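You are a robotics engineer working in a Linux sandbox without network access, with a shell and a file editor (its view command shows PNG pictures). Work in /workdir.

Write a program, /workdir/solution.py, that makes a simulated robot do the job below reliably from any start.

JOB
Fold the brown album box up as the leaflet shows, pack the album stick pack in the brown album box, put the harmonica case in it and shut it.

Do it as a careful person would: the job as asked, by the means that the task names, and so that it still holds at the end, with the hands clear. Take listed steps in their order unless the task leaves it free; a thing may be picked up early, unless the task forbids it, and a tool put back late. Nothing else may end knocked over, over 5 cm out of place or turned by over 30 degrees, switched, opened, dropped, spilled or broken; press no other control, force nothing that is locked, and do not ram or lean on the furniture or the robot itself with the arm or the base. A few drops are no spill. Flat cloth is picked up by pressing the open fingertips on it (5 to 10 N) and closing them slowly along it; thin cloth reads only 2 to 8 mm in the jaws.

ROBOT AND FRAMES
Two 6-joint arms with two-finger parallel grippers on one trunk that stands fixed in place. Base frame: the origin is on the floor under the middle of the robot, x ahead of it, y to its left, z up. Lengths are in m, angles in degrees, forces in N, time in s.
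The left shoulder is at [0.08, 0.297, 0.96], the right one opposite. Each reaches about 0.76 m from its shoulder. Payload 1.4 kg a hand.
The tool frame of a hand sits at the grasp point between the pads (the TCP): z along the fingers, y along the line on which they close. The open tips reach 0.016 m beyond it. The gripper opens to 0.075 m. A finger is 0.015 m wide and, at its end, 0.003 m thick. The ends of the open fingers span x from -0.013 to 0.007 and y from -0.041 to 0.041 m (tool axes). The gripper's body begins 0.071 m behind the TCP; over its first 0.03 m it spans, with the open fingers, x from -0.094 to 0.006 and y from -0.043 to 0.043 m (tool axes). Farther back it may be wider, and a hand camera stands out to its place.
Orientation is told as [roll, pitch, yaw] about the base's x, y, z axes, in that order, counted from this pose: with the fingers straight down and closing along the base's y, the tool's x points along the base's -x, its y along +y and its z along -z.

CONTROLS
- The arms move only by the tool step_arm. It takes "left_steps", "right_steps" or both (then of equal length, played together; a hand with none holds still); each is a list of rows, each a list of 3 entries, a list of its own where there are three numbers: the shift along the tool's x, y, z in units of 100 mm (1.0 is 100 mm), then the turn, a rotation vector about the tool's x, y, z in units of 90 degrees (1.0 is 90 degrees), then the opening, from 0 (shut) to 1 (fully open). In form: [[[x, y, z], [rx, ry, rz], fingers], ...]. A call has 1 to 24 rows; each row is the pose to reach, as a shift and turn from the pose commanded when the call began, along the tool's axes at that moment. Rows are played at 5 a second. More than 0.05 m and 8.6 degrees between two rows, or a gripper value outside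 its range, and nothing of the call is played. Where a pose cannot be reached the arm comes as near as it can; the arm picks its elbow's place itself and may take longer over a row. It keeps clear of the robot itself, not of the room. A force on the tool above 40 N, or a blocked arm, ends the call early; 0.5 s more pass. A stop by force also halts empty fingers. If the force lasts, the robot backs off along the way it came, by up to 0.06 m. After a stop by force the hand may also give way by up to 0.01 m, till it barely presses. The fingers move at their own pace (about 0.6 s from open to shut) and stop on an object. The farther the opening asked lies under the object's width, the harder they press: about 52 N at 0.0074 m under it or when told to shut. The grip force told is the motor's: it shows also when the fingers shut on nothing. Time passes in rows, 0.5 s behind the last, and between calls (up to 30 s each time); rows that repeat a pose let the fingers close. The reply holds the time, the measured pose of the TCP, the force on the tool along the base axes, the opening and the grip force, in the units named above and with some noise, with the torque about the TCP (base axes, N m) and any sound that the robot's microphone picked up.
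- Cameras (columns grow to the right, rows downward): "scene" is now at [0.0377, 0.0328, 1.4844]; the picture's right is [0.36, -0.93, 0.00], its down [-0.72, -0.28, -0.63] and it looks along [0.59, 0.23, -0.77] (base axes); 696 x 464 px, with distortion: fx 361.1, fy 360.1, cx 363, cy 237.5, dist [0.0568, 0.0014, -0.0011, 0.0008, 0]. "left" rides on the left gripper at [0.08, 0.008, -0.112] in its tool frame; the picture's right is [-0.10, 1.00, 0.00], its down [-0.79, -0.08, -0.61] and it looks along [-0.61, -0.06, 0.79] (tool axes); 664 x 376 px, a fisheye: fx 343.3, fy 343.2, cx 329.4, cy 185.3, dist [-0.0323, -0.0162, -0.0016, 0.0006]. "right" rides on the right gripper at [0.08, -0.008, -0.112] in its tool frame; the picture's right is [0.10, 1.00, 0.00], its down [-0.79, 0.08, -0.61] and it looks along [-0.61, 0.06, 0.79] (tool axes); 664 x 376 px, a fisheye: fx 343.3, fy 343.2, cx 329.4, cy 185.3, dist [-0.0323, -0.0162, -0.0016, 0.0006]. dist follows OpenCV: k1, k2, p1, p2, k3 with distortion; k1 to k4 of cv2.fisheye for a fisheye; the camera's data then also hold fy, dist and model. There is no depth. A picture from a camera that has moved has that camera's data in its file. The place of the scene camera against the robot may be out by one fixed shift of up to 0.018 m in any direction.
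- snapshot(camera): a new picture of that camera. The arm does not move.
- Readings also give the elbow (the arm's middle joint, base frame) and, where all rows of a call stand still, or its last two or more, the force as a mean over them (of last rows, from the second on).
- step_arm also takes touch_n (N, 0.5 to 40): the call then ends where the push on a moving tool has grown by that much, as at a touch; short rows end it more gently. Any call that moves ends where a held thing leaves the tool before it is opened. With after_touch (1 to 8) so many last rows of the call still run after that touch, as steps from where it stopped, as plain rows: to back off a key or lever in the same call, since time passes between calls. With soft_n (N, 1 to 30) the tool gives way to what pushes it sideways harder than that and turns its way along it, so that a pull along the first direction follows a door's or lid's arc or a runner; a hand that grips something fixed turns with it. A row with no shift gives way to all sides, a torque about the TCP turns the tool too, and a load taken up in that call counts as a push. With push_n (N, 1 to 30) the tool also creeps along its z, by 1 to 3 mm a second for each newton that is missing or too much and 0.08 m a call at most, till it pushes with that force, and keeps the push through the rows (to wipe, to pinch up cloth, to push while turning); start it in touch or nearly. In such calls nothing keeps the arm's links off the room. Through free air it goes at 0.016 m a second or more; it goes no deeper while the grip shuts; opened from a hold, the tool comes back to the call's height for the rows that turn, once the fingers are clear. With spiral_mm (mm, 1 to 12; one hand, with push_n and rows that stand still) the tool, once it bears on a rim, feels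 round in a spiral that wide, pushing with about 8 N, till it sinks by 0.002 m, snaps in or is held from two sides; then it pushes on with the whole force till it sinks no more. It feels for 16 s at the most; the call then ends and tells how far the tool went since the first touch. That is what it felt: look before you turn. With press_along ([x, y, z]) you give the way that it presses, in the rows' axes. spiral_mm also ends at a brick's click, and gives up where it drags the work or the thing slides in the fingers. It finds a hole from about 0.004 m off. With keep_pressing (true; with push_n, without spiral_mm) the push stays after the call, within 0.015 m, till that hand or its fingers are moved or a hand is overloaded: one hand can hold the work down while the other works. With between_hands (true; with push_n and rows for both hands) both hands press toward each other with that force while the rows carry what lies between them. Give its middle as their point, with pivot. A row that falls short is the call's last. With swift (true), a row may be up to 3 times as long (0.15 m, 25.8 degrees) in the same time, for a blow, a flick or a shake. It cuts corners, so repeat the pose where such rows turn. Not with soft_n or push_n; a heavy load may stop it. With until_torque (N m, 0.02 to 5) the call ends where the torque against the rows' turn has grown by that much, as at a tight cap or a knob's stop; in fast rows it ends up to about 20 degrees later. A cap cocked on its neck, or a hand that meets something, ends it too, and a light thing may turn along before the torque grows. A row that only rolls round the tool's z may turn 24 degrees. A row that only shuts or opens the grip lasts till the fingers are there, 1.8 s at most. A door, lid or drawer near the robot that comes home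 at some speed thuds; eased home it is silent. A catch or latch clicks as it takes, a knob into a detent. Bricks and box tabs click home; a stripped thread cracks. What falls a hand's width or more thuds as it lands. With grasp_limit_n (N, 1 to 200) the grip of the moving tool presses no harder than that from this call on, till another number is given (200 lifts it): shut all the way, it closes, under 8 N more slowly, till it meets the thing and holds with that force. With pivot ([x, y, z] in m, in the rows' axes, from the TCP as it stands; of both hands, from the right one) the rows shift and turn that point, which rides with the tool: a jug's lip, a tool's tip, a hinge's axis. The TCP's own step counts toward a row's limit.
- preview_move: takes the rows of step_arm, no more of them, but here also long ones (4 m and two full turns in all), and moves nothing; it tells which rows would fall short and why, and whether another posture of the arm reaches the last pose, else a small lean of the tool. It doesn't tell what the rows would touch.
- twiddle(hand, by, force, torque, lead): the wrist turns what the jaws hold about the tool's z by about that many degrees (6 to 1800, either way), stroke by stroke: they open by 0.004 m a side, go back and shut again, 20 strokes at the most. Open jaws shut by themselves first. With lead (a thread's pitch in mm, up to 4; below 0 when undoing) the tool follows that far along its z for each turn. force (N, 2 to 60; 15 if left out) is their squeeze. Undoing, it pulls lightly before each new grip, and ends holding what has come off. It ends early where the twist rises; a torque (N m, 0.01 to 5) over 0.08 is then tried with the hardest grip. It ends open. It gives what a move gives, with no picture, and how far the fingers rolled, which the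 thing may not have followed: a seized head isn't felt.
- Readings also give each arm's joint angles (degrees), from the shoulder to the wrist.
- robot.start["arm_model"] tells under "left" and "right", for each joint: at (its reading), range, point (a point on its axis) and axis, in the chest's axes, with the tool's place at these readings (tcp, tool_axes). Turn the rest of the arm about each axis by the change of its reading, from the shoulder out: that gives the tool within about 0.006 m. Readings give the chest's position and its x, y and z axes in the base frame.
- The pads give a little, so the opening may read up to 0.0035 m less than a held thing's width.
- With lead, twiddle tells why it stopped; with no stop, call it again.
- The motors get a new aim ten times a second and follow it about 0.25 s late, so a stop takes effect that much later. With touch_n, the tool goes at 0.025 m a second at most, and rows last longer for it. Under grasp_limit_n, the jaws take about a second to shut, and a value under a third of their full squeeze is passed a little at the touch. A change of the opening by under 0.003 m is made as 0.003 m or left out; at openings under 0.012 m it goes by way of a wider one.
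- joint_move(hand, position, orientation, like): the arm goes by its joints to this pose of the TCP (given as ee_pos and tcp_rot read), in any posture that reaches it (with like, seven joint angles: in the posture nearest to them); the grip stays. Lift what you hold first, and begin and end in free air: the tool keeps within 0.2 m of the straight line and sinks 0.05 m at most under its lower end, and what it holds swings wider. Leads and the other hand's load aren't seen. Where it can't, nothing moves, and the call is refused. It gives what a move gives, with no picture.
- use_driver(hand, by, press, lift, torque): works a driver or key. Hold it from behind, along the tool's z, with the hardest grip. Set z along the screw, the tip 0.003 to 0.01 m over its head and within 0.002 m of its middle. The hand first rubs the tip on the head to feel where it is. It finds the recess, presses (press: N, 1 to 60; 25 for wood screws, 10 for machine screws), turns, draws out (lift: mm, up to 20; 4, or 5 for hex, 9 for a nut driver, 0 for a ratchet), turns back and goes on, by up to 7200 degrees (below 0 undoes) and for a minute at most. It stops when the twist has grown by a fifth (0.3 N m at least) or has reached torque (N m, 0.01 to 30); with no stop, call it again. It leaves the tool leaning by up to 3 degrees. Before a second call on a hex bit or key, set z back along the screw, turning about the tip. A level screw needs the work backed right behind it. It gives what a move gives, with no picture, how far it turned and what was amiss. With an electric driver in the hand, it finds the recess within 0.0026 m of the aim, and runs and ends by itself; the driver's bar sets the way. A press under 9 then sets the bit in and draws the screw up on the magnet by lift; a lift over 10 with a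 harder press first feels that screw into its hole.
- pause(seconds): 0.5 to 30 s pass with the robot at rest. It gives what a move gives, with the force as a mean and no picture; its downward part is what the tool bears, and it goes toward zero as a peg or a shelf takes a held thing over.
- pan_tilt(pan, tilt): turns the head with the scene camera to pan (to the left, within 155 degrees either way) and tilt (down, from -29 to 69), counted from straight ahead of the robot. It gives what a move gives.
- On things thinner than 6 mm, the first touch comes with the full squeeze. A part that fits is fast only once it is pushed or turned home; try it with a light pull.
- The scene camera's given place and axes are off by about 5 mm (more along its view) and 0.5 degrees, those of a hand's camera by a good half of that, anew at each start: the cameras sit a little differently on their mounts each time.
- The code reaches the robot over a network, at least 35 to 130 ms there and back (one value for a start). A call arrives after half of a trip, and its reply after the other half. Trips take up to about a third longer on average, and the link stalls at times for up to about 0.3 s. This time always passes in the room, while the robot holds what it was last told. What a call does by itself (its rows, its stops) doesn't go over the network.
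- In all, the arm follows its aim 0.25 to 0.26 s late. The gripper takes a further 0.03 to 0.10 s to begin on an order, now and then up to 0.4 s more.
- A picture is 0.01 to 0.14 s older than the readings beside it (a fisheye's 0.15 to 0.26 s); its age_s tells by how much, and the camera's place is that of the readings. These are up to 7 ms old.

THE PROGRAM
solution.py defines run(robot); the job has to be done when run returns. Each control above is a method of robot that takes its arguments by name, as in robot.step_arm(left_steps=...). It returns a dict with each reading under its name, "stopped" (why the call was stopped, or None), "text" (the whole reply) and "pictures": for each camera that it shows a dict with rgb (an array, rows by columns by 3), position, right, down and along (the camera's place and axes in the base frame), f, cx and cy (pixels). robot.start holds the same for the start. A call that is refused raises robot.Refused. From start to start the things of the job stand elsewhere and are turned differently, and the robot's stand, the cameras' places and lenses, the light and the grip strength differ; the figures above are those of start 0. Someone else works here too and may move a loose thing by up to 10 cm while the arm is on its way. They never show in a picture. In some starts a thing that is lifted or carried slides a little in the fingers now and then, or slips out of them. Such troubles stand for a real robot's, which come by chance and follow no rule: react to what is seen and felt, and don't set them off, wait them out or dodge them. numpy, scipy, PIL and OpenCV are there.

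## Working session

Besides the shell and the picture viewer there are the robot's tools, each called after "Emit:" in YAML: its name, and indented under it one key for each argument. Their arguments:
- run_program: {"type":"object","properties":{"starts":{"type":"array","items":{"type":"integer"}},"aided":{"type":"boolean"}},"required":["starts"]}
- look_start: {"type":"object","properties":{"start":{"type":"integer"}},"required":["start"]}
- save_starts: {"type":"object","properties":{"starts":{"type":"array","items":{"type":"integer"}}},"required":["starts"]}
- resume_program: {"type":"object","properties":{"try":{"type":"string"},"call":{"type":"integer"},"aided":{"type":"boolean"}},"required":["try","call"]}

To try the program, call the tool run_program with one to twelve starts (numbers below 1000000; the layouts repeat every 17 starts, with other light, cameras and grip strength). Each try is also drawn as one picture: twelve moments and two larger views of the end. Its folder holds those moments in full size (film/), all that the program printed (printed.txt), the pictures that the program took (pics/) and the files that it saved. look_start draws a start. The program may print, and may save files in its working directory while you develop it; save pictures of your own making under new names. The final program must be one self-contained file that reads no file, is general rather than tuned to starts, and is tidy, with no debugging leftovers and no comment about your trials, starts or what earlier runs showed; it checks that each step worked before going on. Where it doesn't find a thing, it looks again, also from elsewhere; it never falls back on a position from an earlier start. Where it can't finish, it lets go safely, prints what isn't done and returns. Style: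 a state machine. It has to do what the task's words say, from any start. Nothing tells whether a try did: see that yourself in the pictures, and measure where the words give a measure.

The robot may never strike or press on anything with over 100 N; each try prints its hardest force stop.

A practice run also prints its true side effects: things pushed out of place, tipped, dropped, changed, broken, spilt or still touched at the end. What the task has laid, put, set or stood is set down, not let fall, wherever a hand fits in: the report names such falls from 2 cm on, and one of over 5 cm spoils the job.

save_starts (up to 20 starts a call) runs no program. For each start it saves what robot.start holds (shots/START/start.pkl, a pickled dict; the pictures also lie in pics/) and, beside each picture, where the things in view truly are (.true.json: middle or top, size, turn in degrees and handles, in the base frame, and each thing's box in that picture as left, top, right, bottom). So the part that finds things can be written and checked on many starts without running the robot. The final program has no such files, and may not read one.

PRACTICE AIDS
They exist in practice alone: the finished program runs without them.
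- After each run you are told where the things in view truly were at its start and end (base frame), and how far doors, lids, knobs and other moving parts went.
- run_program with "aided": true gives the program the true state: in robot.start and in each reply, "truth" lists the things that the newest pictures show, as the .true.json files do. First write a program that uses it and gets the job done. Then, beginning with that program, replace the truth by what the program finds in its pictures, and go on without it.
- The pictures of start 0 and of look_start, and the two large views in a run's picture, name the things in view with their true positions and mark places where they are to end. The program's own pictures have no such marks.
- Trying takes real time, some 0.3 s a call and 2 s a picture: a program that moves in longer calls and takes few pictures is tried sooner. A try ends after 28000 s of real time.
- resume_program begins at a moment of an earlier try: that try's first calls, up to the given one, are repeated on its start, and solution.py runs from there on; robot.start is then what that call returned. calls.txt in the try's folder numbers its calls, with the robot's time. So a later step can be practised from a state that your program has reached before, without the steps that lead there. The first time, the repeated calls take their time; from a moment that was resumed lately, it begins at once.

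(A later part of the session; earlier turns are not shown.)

```bash
cd /workdir/runs; for s in 076_start21 073_start9 073_start13; do echo "--- $s"; grep -E "ROOM.*'side [LR]', [24]8" $s/log.txt; sed -n '/== front 0/,$p' $s/log.txt | grep -E "raise_wall|roll|clamp" | cut -c1-140 | head -22; done; for s in 18 20 22 23 24 25 27 19; do grep -E "ROOM.*'side [LR]', [24]8" 076_start$s/log.txt | head -1; done
```

```text
--- 076_start21
ROOM [('l', 'side R', 48, -1, 20), ('r', 0, -1, 25)] '9') [303.6 147.5  26.1]
212 raise_wall L (97,71,53) w2 g51 back=10 lid=9 box(296,160,28,t21)
213 raise_wall R B(89,91) A(89,91) th-35 w0 g38
214 raise_wall R B(64,122) A(64,122) th-33 w0 g38 front=10 inner=5 top=6
215 raise_wall R B(22,156) A(22,156) th-28 w0 g39 front=38 inner=8 top=9 box(298,162,28,t21)
216 raise_wall R B(2,163) A(2,163) th-18 w0 g38 front=51
217 raise_wall L (98,55,29) w2 g51 R B(13,88) A(13,88) th-19 w0 g38 back=-1 front=74 feL=87 lid=-0 top=7 box(298,154,26)
218 raise_wall L (98,55,28) w2 g52 inner=6
219 roll R B(1,86) A(1,86) th-16 w0 g39 front=88 feL=89
220 roll R B(-8,86) A(-8,86) th-15 w0 g38 front=91 inner=8 top=10
221 roll R B(-23,78) A(-23,78) th-15 w0 g38 feL=94 feR=98 inner=13 top=30
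222 roll R B(-34,75) A(-24,72) th-15 w10 feL=96 feR=102 top=42
223 roll R B(-45,73) A(19,53) th-17 w68 top=52
224 roll R B(-44,75) A(13,39) th-33 w68 inner=10 top=49
225 roll R B(-40,65) A(-0,41) th-31 w47 feR=98 top=58
226 roll R B(-44,54) A(0,37) th-21 w47 inner=13 top=73
227 roll R B(-42,47) A(3,36) th-13 w47 sL=88 top=82
228 roll R B(-42,41) A(-2,35) th-8 w40 g3 inner=23
229 roll R B(-33,26) A(-2,25) th-2 w30 g5 feL=93 feR=92 inner=43 top=93
230 roll R B(-31,14) A(-1,14) th0 w30 g2 inner=55
231 roll R B(-28,7) A(-2,7) th0 w26 g9 inner=62
232 clamp R B(-22,8) A(-2,7) th-1 w20 g13 feL=90 feR=91 inner=83 top=81
233 clamp R B(-8,7) A(0,7) th-0 w8 g51 inner=110 top=70
--- 073_start9
ROOM [('l', 'side R', 48, -1, 0), ('r', 35, -1, 25)] '15') [357.  200.3  24.4]
236 raise_wall L (99,68,43) w2 g59 back=27 lid=3 box(356,213,25,t30)
237 raise_wall R B(79,106) A(79,106) th-35 w0 g45
238 raise_wall R B(52,131) A(52,131) th-34 w0 g45 front=7 inner=3 top=4 box(356,215,25,t30)
239 raise_wall R B(21,154) A(21,154) th-28 w0 g44 front=21 inner=8 sR=92 top=10 box(355,219,24,t30)
240 raise_wall R B(0,164) A(0,164) th-18 w0 g45 front=36
241 raise_wall L (102,55,28) w2 g59 R B(18,85) A(18,85) th-19 w0 g44 back=9 front=69 feL=84 inner=6 lid=-0 sL=79 top=7 box(360,210,24,t2)
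242 raise_wall L (101,54,27) w2 g59
243 roll R B(4,82) A(4,82) th-15 w0 g44 front=83 feL=88 sR=89 box(360,208,24)
244 roll R B(-9,82) A(-9,82) th-15 w0 g44 front=91 feL=91
245 roll R B(-22,77) A(-22,77) th-15 w0 g45 feL=94 feR=107 inner=13 top=25
246 roll R B(-33,73) A(-24,71) th-15 w10 feL=97 feR=110 top=39
247 roll R B(-44,74) A(20,54) th-17 w68 top=44
248 roll R B(-45,74) A(12,38) th-33 w68
249 roll R B(-39,68) A(1,44) th-32 w46 feR=107 inner=16
250 roll R B(-43,58) A(1,40) th-22 w47 inner=20 sL=83 top=59
251 roll R B(-44,50) A(1,39) th-14 w46 inner=35
252 roll R B(-46,36) A(-7,30) th-9 w40 feL=95 feR=97 inner=57 sL=86
253 roll R B(-39,14) A(-6,12) th-4 w33 g2 front=88 feL=89 feR=90 inner=72 sL=88 top=76
254 roll R B(-34,1) A(-5,1) th-0 w28 g2 inner=75 top=84
255 roll R B(-29,1) A(-2,1) th-0 w27 inner=89 top=76
256 clamp R B(-23,1) A(-5,1) th-1 w17 g6 inner=96
257 clamp R B(-11,1) A(-3,1) th-1 w8 g59 front=90 inner=110 top=70
--- 073_start13
ROOM [('l', 'side R', 48, -1, 0), ('r', 35, -1, 25)] '14') [357.8 179.5  18.9]
221 raise_wall L (98,67,44) w2 g60 back=27 lid=3 box(361,189,19,t30)
222 raise_wall R B(76,103) A(76,103) th-35 w0 g40
223 raise_wall R B(51,129) A(51,129) th-34 w0 g40 front=7 inner=3 top=4 box(362,191,19,t30)
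224 raise_wall R B(20,153) A(20,153) th-28 w0 g40 front=21 inner=8 sR=92 top=9 box(361,196,18,t29)
225 raise_wall R B(-2,164) A(-2,164) th-18 w0 g41 front=37
226 raise_wall L (100,54,29) w2 g60 R B(17,84) A(17,84) th-19 w0 g41 back=9 front=69 feL=85 lid=-0 sL=82 box(363,186,18,t2)
227 raise_wall L (99,53,26) w2 g60
228 roll R B(1,82) A(1,82) th-15 w0 g40 front=84 feL=88 inner=6 sR=89 top=7 box(364,185,18)
229 roll R B(-9,82) A(-9,82) th-15 w0 g40 front=91 feL=91 top=9
230 roll R B(-21,77) A(-21,77) th-15 w0 g40 feL=94 feR=102 inner=12 top=23
231 roll R B(-31,71) A(-23,69) th-14 w9 feL=97 feR=109 top=39
232 roll R B(-42,70) A(24,51) th-16 w68 top=50 box(362,186,17)
233 roll R B(-41,70) A(17,34) th-32 w68 inner=10
234 roll R B(-41,64) A(-0,40) th-31 w47 feL=99 feR=106 top=56
235 roll R B(-42,56) A(2,39) th-21 w47 inner=20 sL=84 top=63
236 roll R B(-42,50) A(3,40) th-13 w47 inner=31
237 roll R B(-46,36) A(-7,29) th-9 w40 feL=94 feR=95 inner=48 sL=87 top=70
238 roll R B(-38,23) A(-6,22) th-3 w32 feR=93 sL=89 top=90
239 roll R B(-34,8) A(-5,8) th-0 w29 feL=91 feR=91 inner=61 top=93
240 roll R B(-32,3) A(-5,3) th-0 w27 g7 inner=66
241 clamp R B(-22,4) A(-2,4) th-1 w20 inner=92 top=76 STOP left-tool
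242 clamp L (99,53,26) w2 g60 R B(-24,3) A(-5,3) th-1 w19 g7
ROOM [('l', 'side R', 28, -1, 0), ('r', 35, -1, 25)] '13') [358.4 218.9  21.7]
ROOM [('l', 'side R', 28, -1, 0), ('r', 35, -1, 25)] '17') [322.8 161.3  33.6]
ROOM [('l', 'side R', 28, -1, 0), ('r', 35, -1, 25)] '10') [362.4 118.6  46.1]
ROOM [('l', 'side L', 48, 1, 20), ('r', 35, 1, 25)] '8') [418.7 183.7 -17.9]
ROOM [('l', 'side L', 48, 1, 20), ('r', 35, 1, 25)] '8') [418.  181.9 -18.6]
ROOM [('l', 'side R', 28, -1, 0), ('r', 35, -1, 25)] '10') [374.1 177.3  31.5]
ROOM [('l', 'side R', 28, -1, 0), ('r', 35, -1, 25)] '10') [377.8 199.5  24.6]
ROOM [('l', 'side R', 28, -1, 0), ('r', 35, -1, 25)] '8') [320.2  83.7  29.7]
```

```bash
cd /workdir/runs; for s in 23 24; do echo "--- $s"; sed -n '/== front 0/,$p' 076_start$s/log.txt | grep -v "travel" | awk '/^ROOM/{f=1} f' | cut -c1-150 | head -34; done; echo; grep -E "==|LOOK|GUESS|ROOM|SETB" 076_start17/log.txt | cut -c1-140 | sed -n '12,50p'
```

```text
--- 23
ROOM [('l', 'side L', 48, 1, 20), ('r', 35, 1, 25)] '8') [418.7 183.7 -17.9]
332 LOOK r ok 0.84 dbox[ 2.7  3.8 -0. ]
335 LOOK l ok 0.90 dbox[ 1.4  3.7 -0. ]
336 take L (-92,50,35) w32 beL=79 sL=92
337 take L (-95,47,36) w2 g52 beL=22 sL=89 box(418,180,-17)
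338 raise_wall L (-97,74,69) w2 g52 back=4 lid=27 sL=87 box(423,196,-17,t31)
339 raise_wall R B(79,102) A(79,102) th-35 w0 g40
340 raise_wall R B(50,130) A(50,130) th-34 w0 g40 front=5 top=2
341 raise_wall R B(25,150) A(25,150) th-27 w0 g40 front=21 inner=6 top=7
342 raise_wall R B(-2,165) A(-2,165) th-18 w0 g40 front=44
343 raise_wall L (-94,47,37) w2 g52 R B(15,88) A(15,88) th-19 w0 g40 back=1 front=79 feL=88 feR=87 lid=11 box(420,179,-17)
344 raise_wall L (-93,45,37) w2 g52
345 roll R B(-0,84) A(-0,84) th-15 w0 g40 front=89 feR=89
346 roll R B(-9,83) A(-9,83) th-15 w0 g39 feR=92 inner=9 top=11
347 roll R B(-20,77) A(-20,77) th-15 w0 g40 feL=100 feR=95 inner=13 top=29
348 roll R B(-31,71) A(-22,69) th-15 w10 front=91 feL=109 feR=98 inner=16 top=43
349 roll R B(-45,73) A(20,52) th-17 w68 feL=101 inner=13 top=51 box(420,179,-17)
350 roll R B(-44,75) A(13,37) th-33 w68 feL=96
351 roll R B(-39,68) A(1,43) th-31 w48 feL=94
352 roll R B(-44,57) A(1,40) th-21 w48 sR=85 top=67
353 roll R B(-42,44) A(1,34) th-13 w45 beL=20 inner=17 sR=89 top=83
354 roll R B(-38,37) A(1,31) th-8 w40 feR=95 inner=28 sL=89 top=86
355 roll R B(-36,31) A(1,26) th-7 w38 g5 feR=93 inner=30 top=88 !right hand OOR: row 1 (row 1: the arm would meet the other arm; short by 0.006 m and 
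356 roll R B(-32,30) A(1,26) th-7 w33 g5 inner=36 !right hand OOR: row 1 (row 1: the arm would meet the other arm; short by 0.022 m and 4.0 degrees)
357 roll R B(-27,39) A(2,36) th-6 w29 g5 front=89 feL=91 inner=39 top=92 box(422,179,-16) STOP left-tool !right hand OOR: row 1 (row 1: the arm would 
358 roll L (-91,43,40) w2 g52 R B(-26,35) A(2,32) th-6 w29 g4 feR=90 STOP stopped in row 1 (left hand): the arm was blocked (arm near the other arm); 
359 roll L (-92,46,37) w2 g52 !left hand OOR: row 1 (row 1: the arm would meet the other arm; short by 0.02 m and 5.0 degrees)
360 roll R B(-27,38) A(2,36) th-4 w29 beL=17 inner=37 top=95 box(422,181,-16) STOP left-tool
361 roll L (-94,68,37) w2 g52 R B(-48,26) A(-22,24) th-4 w26 g3 beL=9 inner=48 box(428,207,-14)
362 roll R B(-48,26) A(-22,24) th-4 w25 g9
363 roll R B(-48,26) A(-20,24) th-6 w28 inner=46 box(429,205,-14)
364 roll R B(-48,25) A(-23,22) th-6 w25 g7 inner=49
365 roll R B(-47,25) A(-23,23) th-5 w24 g10 inner=52 box(430,207,-14)
366 roll R B(-44,33) A(-26,31) th-6 w18 g35 inner=62 box(433,207,-14,t3) STOP left-tool
--- 24
ROOM [('l', 'side L', 48, 1, 20), ('r', 35, 1, 25)] '8') [418.  181.9 -18.6]
335 LOOK r ok 0.85 dbox[-5.6 -0.2  0.1]
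338 LOOK l ok 0.88 dbox[-6.3 -1.7  0. ]
339 take L (-93,51,35) w32 beL=79 sL=91
340 take L (-95,48,36) w2 g59 beL=18 sL=88 box(427,181,-18)
341 raise_wall L (-96,75,70) w2 g59 back=2 lid=28 box(432,197,-18,t30)
342 raise_wall R B(77,104) A(77,104) th-35 w0 g41
343 raise_wall R B(49,131) A(49,131) th-34 w0 g41 front=6 inner=2 top=3
344 raise_wall R B(23,151) A(23,151) th-27 w0 g41 front=23 inner=6 top=7
345 raise_wall R B(-3,164) A(-3,164) th-18 w0 g41 front=44
346 raise_wall L (-94,47,36) w2 g59 R B(14,87) A(14,87) th-19 w0 g41 front=79 feL=89 feR=87 lid=10 box(428,180,-18)
347 raise_wall L (-93,46,36) w2 g59 back=0 beL=15
348 roll R B(-0,85) A(-0,85) th-16 w0 g41 front=88 feR=89
349 roll R B(-10,84) A(-10,84) th-15 w0 g41 front=91 feR=92 inner=9 top=11
350 roll R B(-23,78) A(-23,78) th-15 w0 g41 feL=100 feR=95 inner=13 top=30
351 roll R B(-34,74) A(-24,71) th-16 w10 feL=108 feR=98 inner=15 top=42
352 roll R B(-43,71) A(23,51) th-17 w69 front=64 feL=87 feR=86 inner=2 top=22
353 roll R B(-37,78) A(22,43) th-31 w69
354 roll R B(-41,73) A(-0,49) th-31 w48 front=91 feL=92 feR=92
355 roll R B(-45,65) A(-0,48) th-21 w48
356 roll R B(-45,65) A(-1,49) th-20 w47
357 roll R B(-42,64) A(-1,49) th-19 w44
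358 roll R B(-40,63) A(-1,50) th-19 w41 feL=90
359 roll R B(-44,59) A(-0,49) th-12 w45 beL=13
360 roll R B(-45,59) A(-1,49) th-12 w45
361 roll R B(-42,58) A(-1,49) th-11 w42
362 roll R B(-40,57) A(-1,50) th-11 w39
363 roll R B(-39,51) A(-0,45) th-8 w39 !right hand OOR: row 2 (row 2: the arm would meet the other arm; short by 0.006 m and 1.0 degrees)
364 roll R B(-34,26) A(5,22) th-6 w39 front=83 feR=88 top=25 STOP stopped in row 5 (right hand): the arm was blocked; the commanded pose is now th
365 roll L (-93,46,36) w2 g59 front=75 top=21
366 roll R B(-21,33) A(15,32) th-1 w36 front=72 feL=88 feR=86 !right hand OOR: row 2 (row 2: the arm would meet the other arm; short by 0.007 m and 1.
367 roll R B(-18,33) A(15,32) th-1 w32 inner=-0 top=16 !right hand OOR: row 1 (row 1: the arm would meet the other arm; short by 0.022 m and 3.0 degre
368 roll R B(-16,33) A(14,32) th-1 w30 g2 !right hand OOR: row 1 (row 1: the arm would meet the other arm; short by 0.022 m and 3.0 degrees)
369 roll R B(-13,33) A(14,33) th-0 w27 top=14 !right hand OOR: row 1 (row 1: the arm would meet the other arm; short by 0.022 m and 3.0 degrees)

ROOM [('l', 'side L', 0, -1, 0)] '25') [433.1 229.9  40.8]
24 LOOK l ok 0.95 dbox[-3.5  0.2 -0.1]
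35 LOOK l ok 0.95 dbox[-3.7  0.6 -0.1] sL=10/10
== sides 1 call 35 t=70 
ROOM [('l', 'side L', 0, -1, 0)] '25') [436.6 234.6  41.4]
46 LOOK l ok 0.97 dbox[-4.   0.4 -0.2] sL=23/24
== sides 2 call 46 t=90 
ROOM [('l', 'side L', 0, -1, 0)] '25') [440.5 238.5  41.9]
56 LOOK l ok 0.87 dbox[-5.1  0.9 -0.1] sL=56/54
== sides 3 call 56 t=110 
ROOM [('l', 'side L', 0, -1, 0)] '25') [440.5 238.5  41.9]
66 LOOK l ok 0.89 dbox[-3.3  0.6 -0.3] sL=99/79
== sides 4 call 66 t=137 
69 LOOK l FAIL 0.57 dbox[-3.3  0.6 -0.3] sL=99/79
71 LOOK l FAIL 0.62 dbox[-3.3  0.6 -0.3] sL=99/79
75 LOOK s ok 0.99 dbox[-3.8  0.5 -0.1] sL=99/79
SETBACK ['wrapped', 'sides', 'fold', '_make_room', 'make_room', 'slide_box', 'get_ready', 'look']
== sides 5 call 75 t=158 
78 LOOK l FAIL 0.60 dbox[-3.9  0.6 -0.1] sL=99/79
80 LOOK l FAIL 0.63 dbox[-3.9  0.6 -0.1] sL=99/79
84 LOOK s ok 0.98 dbox[-3.9  0.6 -0.1] sL=99/79
SETBACK ['wrapped', 'sides', 'fold', '_make_room', 'make_room', 'slide_box', 'get_ready', 'look']
== sides 6 call 84 t=173 
87 LOOK l FAIL 0.60 dbox[-3.9  0.6 -0.1] sL=99/79
89 LOOK l FAIL 0.62 dbox[-3.9  0.6 -0.1] sL=99/79
93 LOOK s ok 0.99 dbox[-3.9  0.6 -0.1] sL=99/79
SETBACK ['wrapped', 'sides', 'fold', '_make_room', 'make_room', 'slide_box', 'get_ready', 'look']
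== sides 7 call 93 t=188 
96 LOOK l FAIL 0.60 dbox[-4.   0.7 -0.1] sL=99/79
98 LOOK l FAIL 0.63 dbox[-4.   0.7 -0.1] sL=99/79
102 LOOK s ok 0.98 dbox[-3.9  0.7 -0.1] sL=99/79
SETBACK ['wrapped', 'sides', 'fold', '_make_room', 'make_room', 'slide_box', 'get_ready', 'look']
== sides 8 call 102 t=204 
105 LOOK l FAIL 0.61 dbox[-3.9  0.7 -0.1] sL=99/79
107 LOOK l FAIL 0.62 dbox[-3.9  0.7 -0.1] sL=99/79
111 LOOK s ok 0.98 dbox[-3.8  0.7 -0.1] sL=99/79
SETBACK ['wrapped', 'sides', 'fold', '_make_room', 'make_room', 'slide_box', 'get_ready', 'look']
== sides 9 call 111 t=219 
114 LOOK l FAIL 0.60 dbox[-3.8  0.8 -0.1] sL=99/79
```

```bash
cd /workdir/dev; cat vv.py | head -30; grep -E "GUESS" ../runs/076_start{19,25,27,18}/log.txt | cut -c9-150 | head -30; python3 vv.py 1 076_17:v0066 076_17:v0069
```

```text
# vv.py scale RUN_start:vNNNN ... : re-runs locate offline and draws the result
import sys,pickle,glob,numpy as np,cv2
from lib import *
import lib
lib.OPT['save']=False
def load_view(spec):
    run,name=spec.split(':'); run=run if '_' in run else run+'_'; d=pickle.load(open(sorted(glob.glob(f'/workdir/runs/{run.replace("_","_start")}{"*" if run.endswith("_") else ""}/{name}.pkl'))[0],'rb'))
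    v=View(d['name'],{**d['pic'],'rgb':cv2.imdecode(d['pic']['rgb'],1)},d['arms'])
    b=Belief.__new__(Belief); S=pickle.load(open(sorted(glob.glob('/workdir/shots/*/start.pkl'))[0],'rb')); b.__init__(S); b.x,b.cov,b.mount=d['x'].copy(),d['cov'].copy(),d['mount']; b.admit(v)
    return b,v,d
if __name__=='__main__':
    ims=[]; sc=float(sys.argv[1])
    for spec in sys.argv[2:]:
        b,v,d=load_view(spec); lib.D['T']=d['T']; lib.D['fresh']=d['fresh']
        lib.best_guess(b,v,d['guesses'],d['span'],d['turn']) if 'guesses' in d else lib.locate(b,v,d['unsure'],d['span'],d['turn'])
        ims.append(overlay(b,v,sc,lib.D['fit'].x))
    W=max(i.shape[1] for i in ims); H=max(i.shape[0] for i in ims); ims=[np.pad(i,((0,H-i.shape[0]),(0,W-i.shape[1]),(0,0))) for i in ims]; n=2 if W<800 and len(ims)>1 else 1; ims+=[ims[0]*0]*(-len(ims)%n)
    cv2.imwrite('/tmp/m.png',np.vstack([np.hstack(ims[i:i+n]) for i in range(0,len(ims),n)]))
076_start19/log.txt:235 GUESS r ok 0.90 front=47/52 top=88/1 inner=32/1 back=4/-0 [280.6 159.8  23.8]
076_start25/log.txt:229 GUESS r ok 0.85 front=42/52 top=91/1 inner=32/1 back=1/-1 [331.9 243.8  27.6]
076_start27/log.txt:279 GUESS r ok 0.89 front=52/52 top=51/1 inner=50/1 back=7/8 [355.  269.3  13. ]
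076_start18/log.txt:279 GUESS r ok 0.86 front=-1/0 top=0/0 inner=0/0 back=1/2 [355.8 216.   22.4]
076_start18/log.txt:340 GUESS r FAIL 0.12 front=89/52 top=85/1 inner=94/1 back=2/8 [361.2 201.   22.5]
076_start18/log.txt:343 GUESS s FAIL 0.21 front=89/52 top=85/1 inner=94/1 back=2/8 [361.2 201.   22.5]
076_start18/log.txt:343 GUESS s ok 0.80 front=50/52 top=2/1 inner=4/1 back=7/8 [356.9 314.7  -4.5]
076_start18/log.txt:417 GUESS r ok 0.82 front=55/52 top=32/1 inner=40/1 back=10/10 [347.  281.6   3.9]
0 LOOK l ok 0.89 dbox[-3.3  0.6 -0.3] sL=99/79
0 LOOK l FAIL 0.57 dbox[-3.3  0.6 -0.3] sL=99/79
```

View /tmp/m.png

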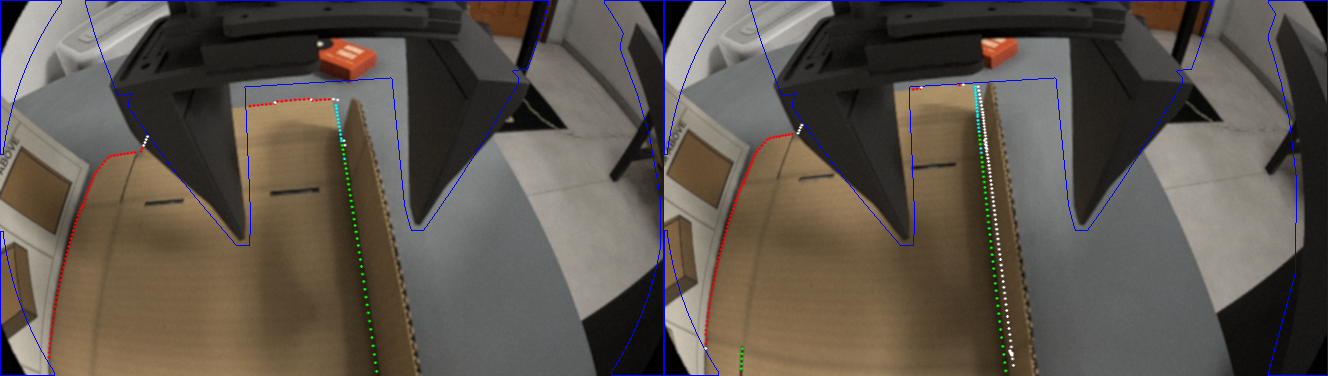

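```bash
cd /workdir/dev; cat tv.py; sed -n 50,147p src/20_card.py; grep -hE "LOOK" ../runs/076_*/log.txt | python3 -c "
import sys,re
n=0
for l in sys.stdin:
    bad=[m for m in re.findall(r'(\w+)=(-?\d+)/(-?\d+)',l) if abs(int(m[1])-int(m[2]))>7]
    n+=1
    if bad and 'sL=99/79' not in l and not any(b[0] in('top','inner') for b in bad): print(l.strip()[:120])
print(n)" | head -40
```

```text
# tv.py globs... : re-runs locate on saved views and lists the doubtful ones
from vv import *
import time,multiprocessing as mp
cv2.setNumThreads(1)
def one(path):
    run,name=path.split('/')[-2:]; b,v,d=load_view(run.replace('_start','_')+':'+name[:-4]); lib.D['T']=T=d['T']; lib.D['fresh']=d['fresh']; t=time.process_time()
    ok=lib._locate(b,v,d['unsure'],d['span'],d['turn']); A=b.angles()
    tr={TN[k]:T[k]['now'] for k in T if k in TN}
    err={k:(round(A[k]),round(tr[k])) for k in d['unsure'] if k in tr and abs(A[k]-tr[k])>4}
    return run,name[:-4],lib.D['share'],ok,(b.box-truepose(T)) if 'box' in d['fresh'] else None,err,time.process_time()-t
if __name__=='__main__':
    paths=sorted(p for g in sys.argv[1:] for p in glob.glob(f'/workdir/runs/{g}/v*.pkl'))
    R=mp.Pool(2).map(one,paths,4); med={}
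    for r in R:
        if r[4] is not None: med.setdefault(r[0],[]).append(r[4])
    print('n',len(R),'share pct',np.percentile([r[2] for r in R],[2,5,10,25,50]).round(2).tolist(),'cpu',np.percentile([r[6] for r in R],[50,90,100]))
    for r in R:
        e=None if r[4] is None else r[4]-np.median(med[r[0]],0)
        if r[2]<0.8 or r[5] or e is not None and abs(e*(1,1,3)).max()>9: print(r[0],r[1],'%.2f'%r[2],e,r[5] or '')
        for i, name in enumerate(NAMES):
            outline = np.array(PANELS[name][3], float)
            planes = [(0, 0, 1, THICK), (0, 0, -1, 0)]
            for a, b in zip(outline, np.roll(outline, -1, 0)):
                t = unit(b - a)
                m = np.array([t[1], -t[0]])
                m *= np.sign(m @ (a - outline.mean(0)))
                planes.append((*m, 0, m @ a))
                count = max(1, int(np.linalg.norm(b - a) / step))
                for k in range(count):
                    p = a + (b - a) * (k + 0.5) / count
                    rows += [(i, *p, z, *t, 0, *m, 0, 0, 0, up) for z, up in ((0, -1), (THICK / 2, 0), (THICK, 1))]
            self.planes.append(np.array(planes, float))
        rows = np.array(rows)
        self.panel = rows[:, 0].astype(int)
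        self.point, self.tangent, self.outward, self.normal = np.split(rows[:, 1:], 4, axis=1)
        self.point = self.point / 1000
        self.arris = self.normal[:, 2] != 0
        beyond = self.point + self.outward * 0.0005
        joined = [(beyond * 1000 @ planes[:, :3].T < planes[:, 3]).all(1) for planes in self.planes]
        self.cut = ~self.arris & ~np.any(joined, axis=0)

    @staticmethod
    def frames(pose, angles):
        """Rotation and offset of each panel, from the flat pattern into the base frame."""
        placed = {"base": (rot(EZ * pose[2]), np.array([pose[0] / 1000, pose[1] / 1000, TABLE]))}
        for name in NAMES[1:]:
            parent, crease, out, _ = PANELS[name]
            R, o = placed[parent]
            turn = rot(np.array([out[1], -out[0], 0]) * angles.get(name, 0.0))
            h = np.array([*crease, THICK / 2]) / 1000
            placed[name] = (R @ turn, o + R @ (h - turn @ h))
        return np.array([placed[n][0] for n in NAMES]), np.array([placed[n][1] for n in NAMES])

    @staticmethod
    def slabs(frames):
        """The corners of each panel."""
        return [np.array([(*p, z) for p in PANELS[name][3] for z in (0, THICK)]) / 1000 @ R.T + offset
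                for name, R, offset in zip(NAMES, *frames)]

    def points(self, frames, which):
        i = self.panel[which]
        return np.einsum("nij,nj->ni", frames[0][i], self.point[which]) + frames[1][i]

    def cast(self, frames, origin, rays):
        """The panel that each ray meets first (-1 for none) and how far away."""
        nearest, who = np.full(len(rays), 9.0), np.full(len(rays), -1)
        for i, planes in enumerate(self.planes):
            slope = rays @ frames[0][i] @ planes[:, :3].T
            gap = planes[:, 3] / 1000 - planes[:, :3] @ ((origin - frames[1][i]) @ frames[0][i])
            t = gap / np.where(abs(slope) < 1e-9, 1e-9, slope)
            enter, leave = np.where(slope < 0, t, -9).max(1), np.where(slope >= 0, t, 9).min(1)
            hit = (enter < leave) & (enter > 0) & (enter < nearest)
            nearest[hit], who[hit] = enter[hit], i
        return who, nearest

    def contours(self, frames, camera):
        """Samples of the outline against the background: their numbers, pixels and outward normals."""
        which = np.flatnonzero(self.arris)
        R, world = frames[0][self.panel[which]], self.points(frames, which)
        t, m, n = (np.einsum("nij,nj->ni", R, v[which]) for v in (self.tangent, self.outward, self.normal))
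        view, pixels = world - camera.place, camera.project(world)
        keep = (((view * m).sum(1) < 0) != ((view * n).sum(1) < 0)) & camera.inside(pixels)
        keep &= view @ camera.axes[2] > 0.03
        which, world, view, pixels, t, away = (a[keep] for a in (which, world, view, pixels, t, m + n))
        out = unit(np.cross(t, view))
        out *= np.sign((out * away).sum(1))[:, None]
        far = np.linalg.norm(view, axis=1)
        probes = np.vstack([view - out * 0.0004, view + out * 0.0012, view + out * far[:, None] * 0.012])
        who, depth = (a.reshape(3, -1) for a in self.cast(frames, camera.place, unit(probes)))
        normals = unit((camera.project(world + t * 0.001) - pixels)[:, ::-1] * (1, -1))
        normals *= np.sign((normals * (camera.project(world + out * 0.001) - pixels)).sum(1))[:, None]
        keep = (who[0] == self.panel[which]) & (abs(depth[0] - far) < 0.012) & (who[1:] < 0).all(0)
        return which[keep], pixels[keep], normals[keep]

    def rims(self, frames, camera, panels=None):
        """Samples of the cut faces that show their flutes: numbers, pixels and normals."""
        which = np.flatnonzero(self.cut if panels is None else self.cut & np.isin(self.panel, panels))
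        R, world = frames[0][self.panel[which]], self.points(frames, which)
        t, m = (np.einsum("nij,nj->ni", R, v[which]) for v in (self.tangent, self.outward))
        view, pixels = world - camera.place, camera.project(world)
        far = np.linalg.norm(view, axis=1)
        keep = (-(view * m).sum(1) / far ** 2 * camera.focal[0] * THICK / 1000 > 2) & camera.inside(pixels)
        keep &= (view @ camera.axes[2] > 0.03) & (self.cast(frames, camera.place, unit(view))[1] > far - 0.002)
        normals = unit((camera.project(world + t * 0.001) - pixels)[:, ::-1] * (1, -1))
        return which[keep], pixels[keep], normals[keep]


def carried_by(crease):
    """The numbers of the panels that turn with a crease."""
    panels = [crease]
    for name in NAMES:
        if PANELS[name][0] in panels:
            panels.append(name)
    return [NAMES.index(name) for name in panels]


CARD = Card()
201 LOOK s ok 0.98 dbox[-3.2  1.  -0.1] sL=98/79
204 LOOK l FAIL 0.60 dbox[-3.3  1.1 -0.1] sL=98/79
206 LOOK l FAIL 0.63 dbox[-3.3  1.1 -0.1] sL=98/79
210 LOOK s ok 0.99 dbox[-3.1  1.  -0.1] sL=98/79
213 LOOK l FAIL 0.60 dbox[-3.2  1.1 -0.1] sL=98/79
215 LOOK l FAIL 0.62 dbox[-3.2  1.1 -0.1] sL=98/79
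219 LOOK s ok 0.98 dbox[-3.1  1.  -0.1] sL=98/79
222 LOOK l FAIL 0.59 dbox[-3.2  1.  -0.1] sL=98/79
224 LOOK l FAIL 0.62 dbox[-3.2  1.  -0.1] sL=98/79
228 LOOK s ok 0.98 dbox[-3.   1.  -0.1] sL=98/79
231 LOOK l FAIL 0.60 dbox[-3.1  1.  -0.1] sL=98/79
233 LOOK l FAIL 0.62 dbox[-3.1  1.  -0.1] sL=98/79
237 LOOK s ok 0.98 dbox[-3.   1.  -0.1] sL=98/79
240 LOOK l FAIL 0.59 dbox[-3.1  1.1 -0.1] sL=98/79
242 LOOK l FAIL 0.63 dbox[-3.1  1.1 -0.1] sL=98/79
246 LOOK s ok 0.98 dbox[-3.   1.  -0.1] sL=98/79
249 LOOK l FAIL 0.60 dbox[-3.1  1.1 -0.1] sL=98/79
251 LOOK l FAIL 0.62 dbox[-3.1  1.1 -0.1] sL=98/79
255 LOOK s ok 0.98 dbox[-3.   1.  -0.1] sL=98/79
258 LOOK l FAIL 0.61 dbox[-3.   1.1 -0.1] sL=98/79
260 LOOK l FAIL 0.63 dbox[-3.   1.1 -0.1] sL=98/79
264 LOOK s ok 0.98 dbox[-3.   1.  -0.1] sL=98/79
267 LOOK l FAIL 0.60 dbox[-3.1  1.1 -0.1] sL=98/79
269 LOOK l FAIL 0.63 dbox[-3.1  1.1 -0.1] sL=98/79
273 LOOK s ok 0.98 dbox[-2.9  1.  -0.1] sL=98/79
276 LOOK l FAIL 0.60 dbox[-3.   1.1 -0.1] sL=98/79
278 LOOK l FAIL 0.62 dbox[-3.   1.1 -0.1] sL=98/79
282 LOOK s ok 0.98 dbox[-2.9  1.  -0.1] sL=98/79
281 LOOK r ok 0.85 dbox[9.9 1.5 0.2] sL=85/77 feL=90/64 beL=86/90 feR=90/78
284 LOOK l ok 0.75 dbox[9.8 2.1 0.2] sL=80/77 feL=90/64 feR=90/78
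81 LOOK l ok 0.89 dbox[-0.5 -4.6 -0.8] beR=0/-3 sR=95/85
84 LOOK l ok 0.80 dbox[ 3.9 -0.1 -0.4] beR=-0/-3 sR=97/85
270 LOOK r ok 0.80 dbox[6.9 0.1 0.4] beL=55/82
272 LOOK r ok 0.79 dbox[5.9 0.9 0.3] beL=56/82
281 LOOK r ok 0.81 dbox[ 7.4 -0.2  0.5] beL=40/91
285 LOOK l ok 0.73 dbox[ 6.4 -0.8  0.1] beL=37/91
292 LOOK l ok 0.84 dbox[ 7.8 -0.1  0.3] beL=36/91
295 LOOK r ok 0.91 dbox[4.7 1.8 0.4] beL=37/91
78 LOOK l ok 0.88 dbox[4.8 1.9 0.3] sR=95/85
81 LOOK l ok 0.72 dbox[8.5 5.9 0.4] sR=98/85
```

```bash
cd /workdir/dev; grep -lE "^270 LOOK r ok 0.80" ../runs/076_*/log.txt;  grep -lE "^81 LOOK l ok 0.89 dbox.-0.5" ../runs/076_*/log.txt; cat > t.py <<'EOF'
from vv import *
rows=[]
for spec in sys.argv[1:]:
    b,v,d=load_view(spec)
    light = cv2.GaussianBlur(np.log(v.picture["rgb"].sum(2, dtype=np.float32) + 40), (0, 0), 0.6)
    ks=[]
    for a in range(0,180,15):
        k=np.zeros((13,13),np.uint8); e=np.round(polar(6,a)).astype(int); cv2.line(k,tuple(6-e),tuple(6+e),1); ks.append(k)
    holes=np.min([cv2.morphologyEx(light,cv2.MORPH_BLACKHAT,k) for k in ks],0); f2=cv2.GaussianBlur(holes,(0,0),1.3)
    g=lambda f,s: np.dstack([np.clip(f/s*255,0,255).astype(np.uint8)]*3)
    rows.append(cv2.rotate(np.hstack([g(f2,0.15),g(v.flutes,0.25),v.picture['rgb'][:,:,::-1]])[:, :],cv2.ROTATE_180))
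cv2.imwrite('/tmp/m.png',np.vstack(rows))
EOF
python3 t.py 076_17:v0066 073_13:v0152 073_2:v0201
```

```text
../runs/076_start21/log.txt
../runs/076_start21/log.txt
```

View /tmp/m.png

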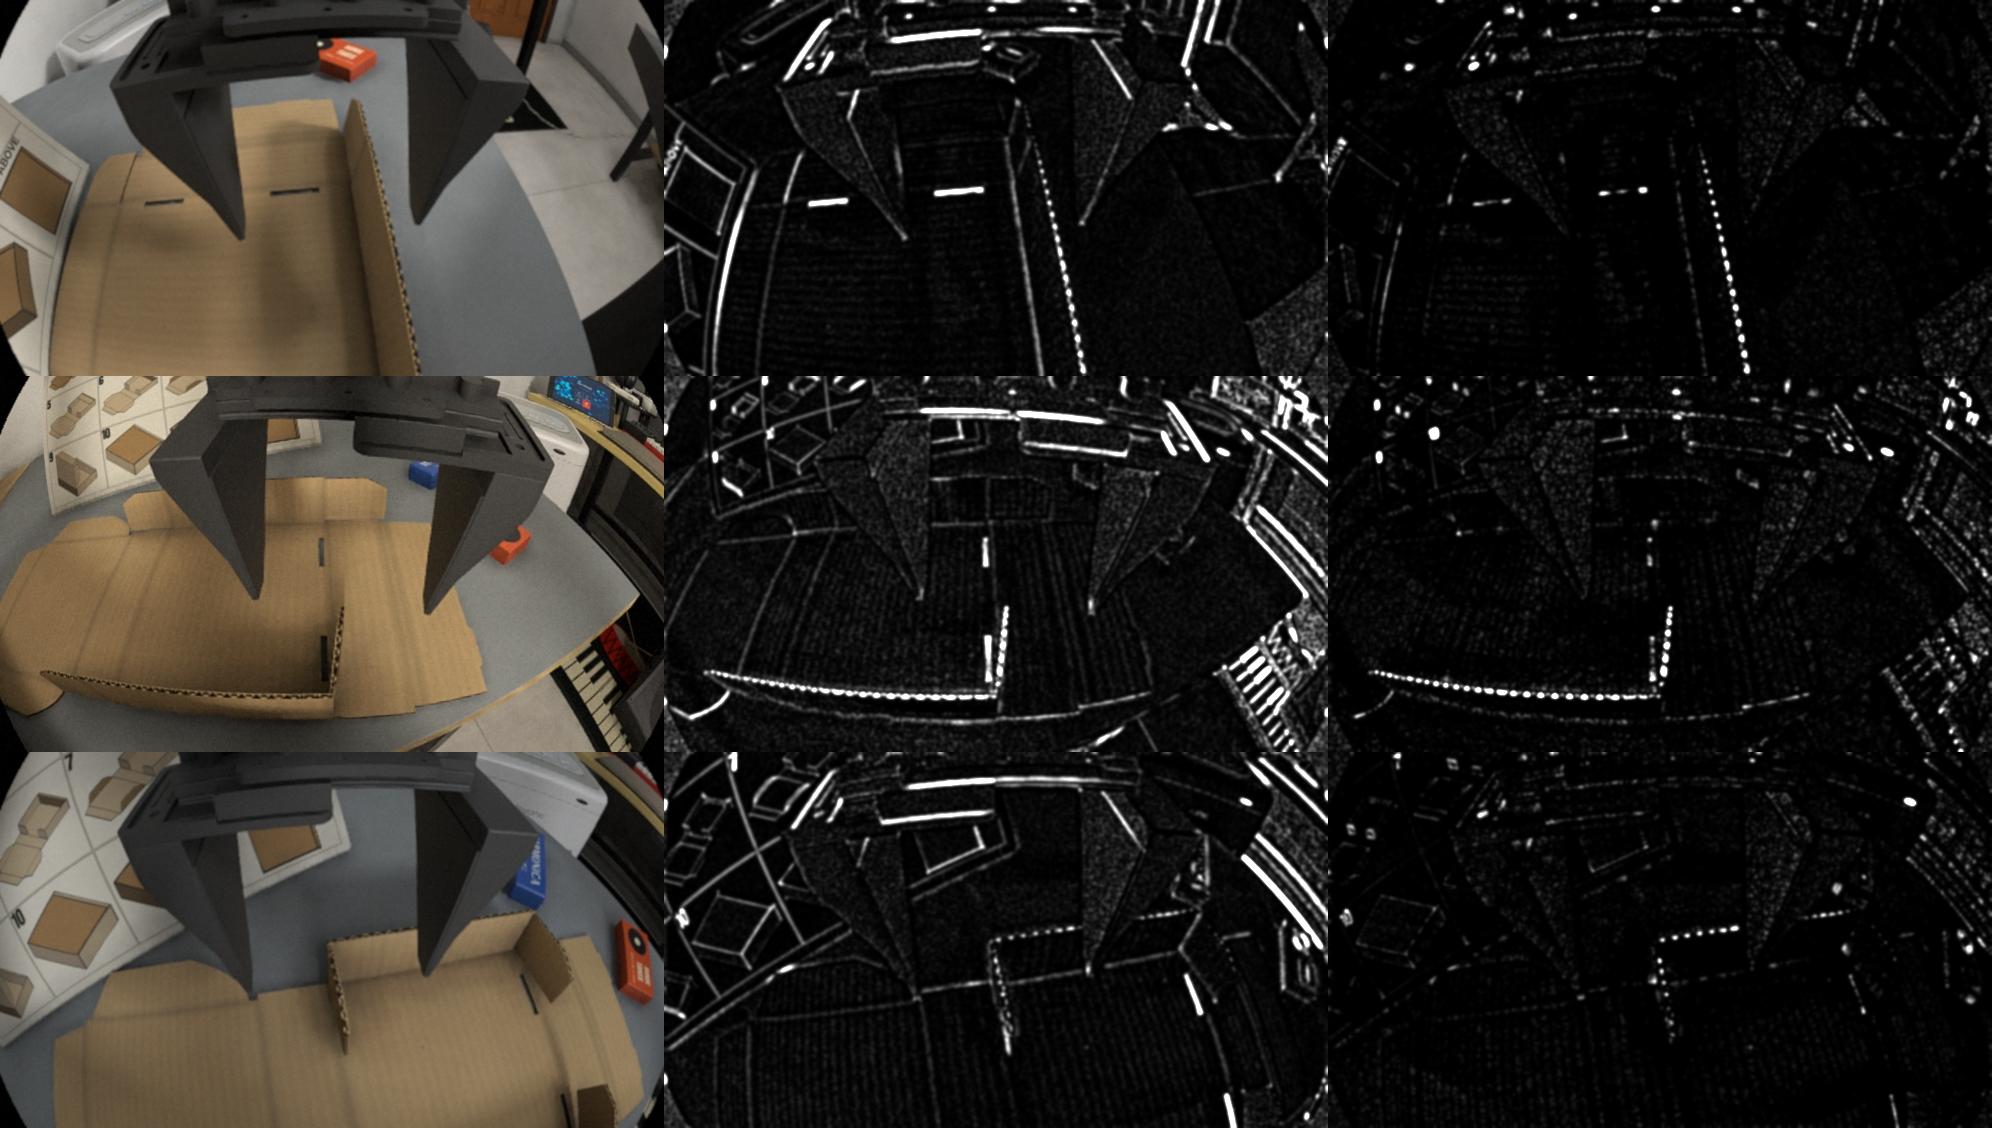

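```bash
cd /workdir/dev; cat > e1.py <<'EOF'
from ed import *
edit('30_est.py', ('''        holes = cv2.morphologyEx(light, cv2.MORPH_BLACKHAT, cv2.getStructuringElement(cv2.MORPH_ELLIPSE, (7, 7)))
        return cv2.GaussianBlur(holes, (0, 0), 1.3)''', '''        spokes = [cv2.line(np.zeros((13, 13), np.uint8), *[tuple(np.round(polar(r, a) + 6).astype(int)) for r in (-6, 6)], 1)
                  for a in range(0, 180, 15)]
        holes = np.min([cv2.morphologyEx(light, cv2.MORPH_BLACKHAT, spoke) for spoke in spokes], 0)
        return cv2.GaussianBlur(holes, (0, 0), 1.3) * 1.8'''))
edit('35_find.py', ('''def fit_from(belief, view, x, unsure):
    """Fits the card from this state on; gives the fit's merit, which is its share less a toll for going far."""''', '''def spill(belief, view, x):
    """How much card the picture shows just outside the model, and lacks within it, as a share of the model."""
    camera, mask = belief.camera(view, x)[0], np.zeros(view.card.shape, np.uint8)
    for slab in CARD.slabs(belief.frames(x)):
        paint_hull(mask, camera, slab)
    outside, inside = (cv2.distanceTransform(m, cv2.DIST_L2, 3) for m in (1 - mask, mask))
    wrong = (view.card > 0.5) & (outside > 2) & (outside < (35 if camera.fisheye else 12)) | (view.card < -0.5) & (inside > 3)
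    return wrong.sum() / ((mask > view.blind).sum() + 1)


def fit_from(belief, view, x, unsure):
    """Fits the card from this state on; the merit is the share of edges that fit, less tolls for spill and going far."""'''),
 ('''    return Fit(share - np.clip(np.linalg.norm((x - belief.x)[box] * (1, 1, 3)) / 1000 - 0.01, 0, 0.06), x, cov)''',
  '''    far = np.clip(np.linalg.norm((x - belief.x)[box] * (1, 1, 3)) / 1000 - 0.01, 0, 0.06)
    return Fit(share - far - spill(belief, view, x), x, cov)'''))
edit('/workdir/dev/tv.py', ("    R=mp.Pool(2)", "    if os.environ.get('U'): paths=[p for p in paths if pickle.load(open(p,'rb'))['unsure']]\n    R=mp.Pool(2)"),
 ("    return run,name[:-4],lib.D['share'],ok,", "    if lib.D['fit'].x is not None: run_sp=spill(b,v,lib.D['fit'].x); err.update({'sp':round(run_sp,2)} if run_sp>0.05 else {})\n    return run,name[:-4],lib.D['share'],ok,"),
 ("if r[2]<0.8 or", "if r[2]<0.75 or"))
EOF
python3 e1.py; ./mk.sh; export OMP_NUM_THREADS=1; time U=1 python3 tv.py '073_*' '076_*'
```

```text
n 292 share pct [0.49, 0.67, 0.75, 0.83, 0.89] cpu [3.2 3.6 6.1]
073_start10 v0216 0.23 [ 43.8 -31.3   6.4] {'front ear R': (85, 1), 'sp': np.float64(0.07)}
073_start10 v0336 0.47 [-11.2  13.9   0.3] {'front': (90, 0), 'sp': np.float64(0.09)}
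073_start10 v0338 0.51 [-11.2  13.9   0.3] {'front': (90, 0), 'sp': np.float64(0.09)}
073_start10 v0340 0.52 [-11.2  13.9   0.3] {'front': (90, 0), 'sp': np.float64(0.09)}
073_start10 v0343 0.64 [-11.3  14.    0.3] {'front': (90, 0)}
073_start13 v0121 0.71 [-2.6 -3.   0.1] 
073_start13 v0131 0.66 [ 2.3 -0.8  0.9] {'side R': (75, 83)}
073_start13 v0335 0.87 [ 0.6  0.7 -0.1] {'wing L': (29, 23)}
073_start13 v0346 0.84 [0.3 0.5 0. ] {'wing L': (36, 31)}
073_start13 v0443 0.00 [-132.7  223.5    0.1] {'lid': (60, 0)}
073_start13 v0445 0.00 [-132.7  223.5    0.1] {'lid': (60, 0)}
073_start13 v0454 0.00 [ 75.4 244.9 -45.2] {'back': (5, -10), 'lid': (15, -10)}
073_start2 v0065 0.72 [ 0.9 -0.7  0.1] 
073_start4 v0257 0.50 [-4.8 -6.4 -0.7] {'front': (90, 0), 'back': (8, 0), 'sp': np.float64(0.1)}
073_start9 v0564 0.67 [2.2 0.9 0.4] {'sp': np.float64(0.13)}
073_start9 v0583 0.92 [2.1 0.2 0.4] {'flap': (95, 85), 'sp': np.float64(0.08)}
073_start9 v0592 0.16 [0.3 0.  0.8] {'back': (5, 88), 'lid': (15, 95), 'flap': (55, 85), 'sp': np.float64(0.46)}
076_start21 v0281 0.77 [ 2.6 -0.4  0.1] {'back ear L': (45, 91)}
076_start21 v0434 0.94 [ 1.3 -0.   0.1] {'wing R': (7, 13)}
076_start21 v0518 0.66 [6.6 1.2 0.5] {'flap': (12, 20), 'sp': np.float64(0.05)}
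076_start21 v0528 0.69 [6.3 1.1 0.5] 
076_start21 v0546 0.69 [5.4 1.5 0.4] {'sp': np.float64(0.05)}
076_start21 v0584 0.72 [ 4.7 -0.1  0.1] 
076_start21 v0612 0.72 [3.4 1.  0.3] {'sp': np.float64(0.15)}
076_start21 v0615 0.75 [4.  1.6 0.2] {'sp': np.float64(0.12)}
076_start22 v0142 0.70 [-2.7  1.5  0.4] 
076_start23 v0168 0.70 [ 0.4 -0.6 -0. ] 
076_start23 v0193 0.75 [2.3 1.5 0. ] 
076_start23 v0227 0.69 [2.9 0.4 0. ] 
076_start23 v0251 0.70 [ 3.8  0.8 -0.2] 
076_start23 v0274 0.80 [3.5 2.  0.2] {'front ear L': (95, 84)}
076_start24 v0104 0.74 [ 0.3 -0.3 -0.1] 
076_start24 v0182 0.73 [-0.  -1.1 -0.1] 
076_start27 v0046 0.63 [ 8.7 -1.6  0.8] 
076_start27 v0067 0.65 [1.8 4.2 0.1] 
076_start27 v0077 0.62 [3.8 1.5 0.3] {'side R': (75, 83)}
real	7m9.413s
user	12m54.743s
sys	0m3.493s
```

```bash
cd /workdir/dev; export OMP_NUM_THREADS=1; python3 vv.py 1 076_27:v0046 076_27:v0077 076_23:v0274 076_21:v0281 076_21:v0612 076_21:v0518
```

```text
0 LOOK l FAIL 0.63 dbox[ 8.4 -2.2  0.4] sR=20/21
0 LOOK l FAIL 0.62 dbox[ 3.5  0.9 -0.1] sR=75/83
0 LOOK l ok 0.80 dbox[0.3 4.5 0.2] sL=91/81 feL=95/84
0 LOOK r ok 0.77 dbox[7.3 0.  0.5] beL=45/91
0 LOOK r ok 0.72 dbox[8.2 1.4 0.7] lid=70/70 flap=51/54
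0 LOOK l FAIL 0.66 dbox[11.4  1.7  1. ] flap=12/20
```

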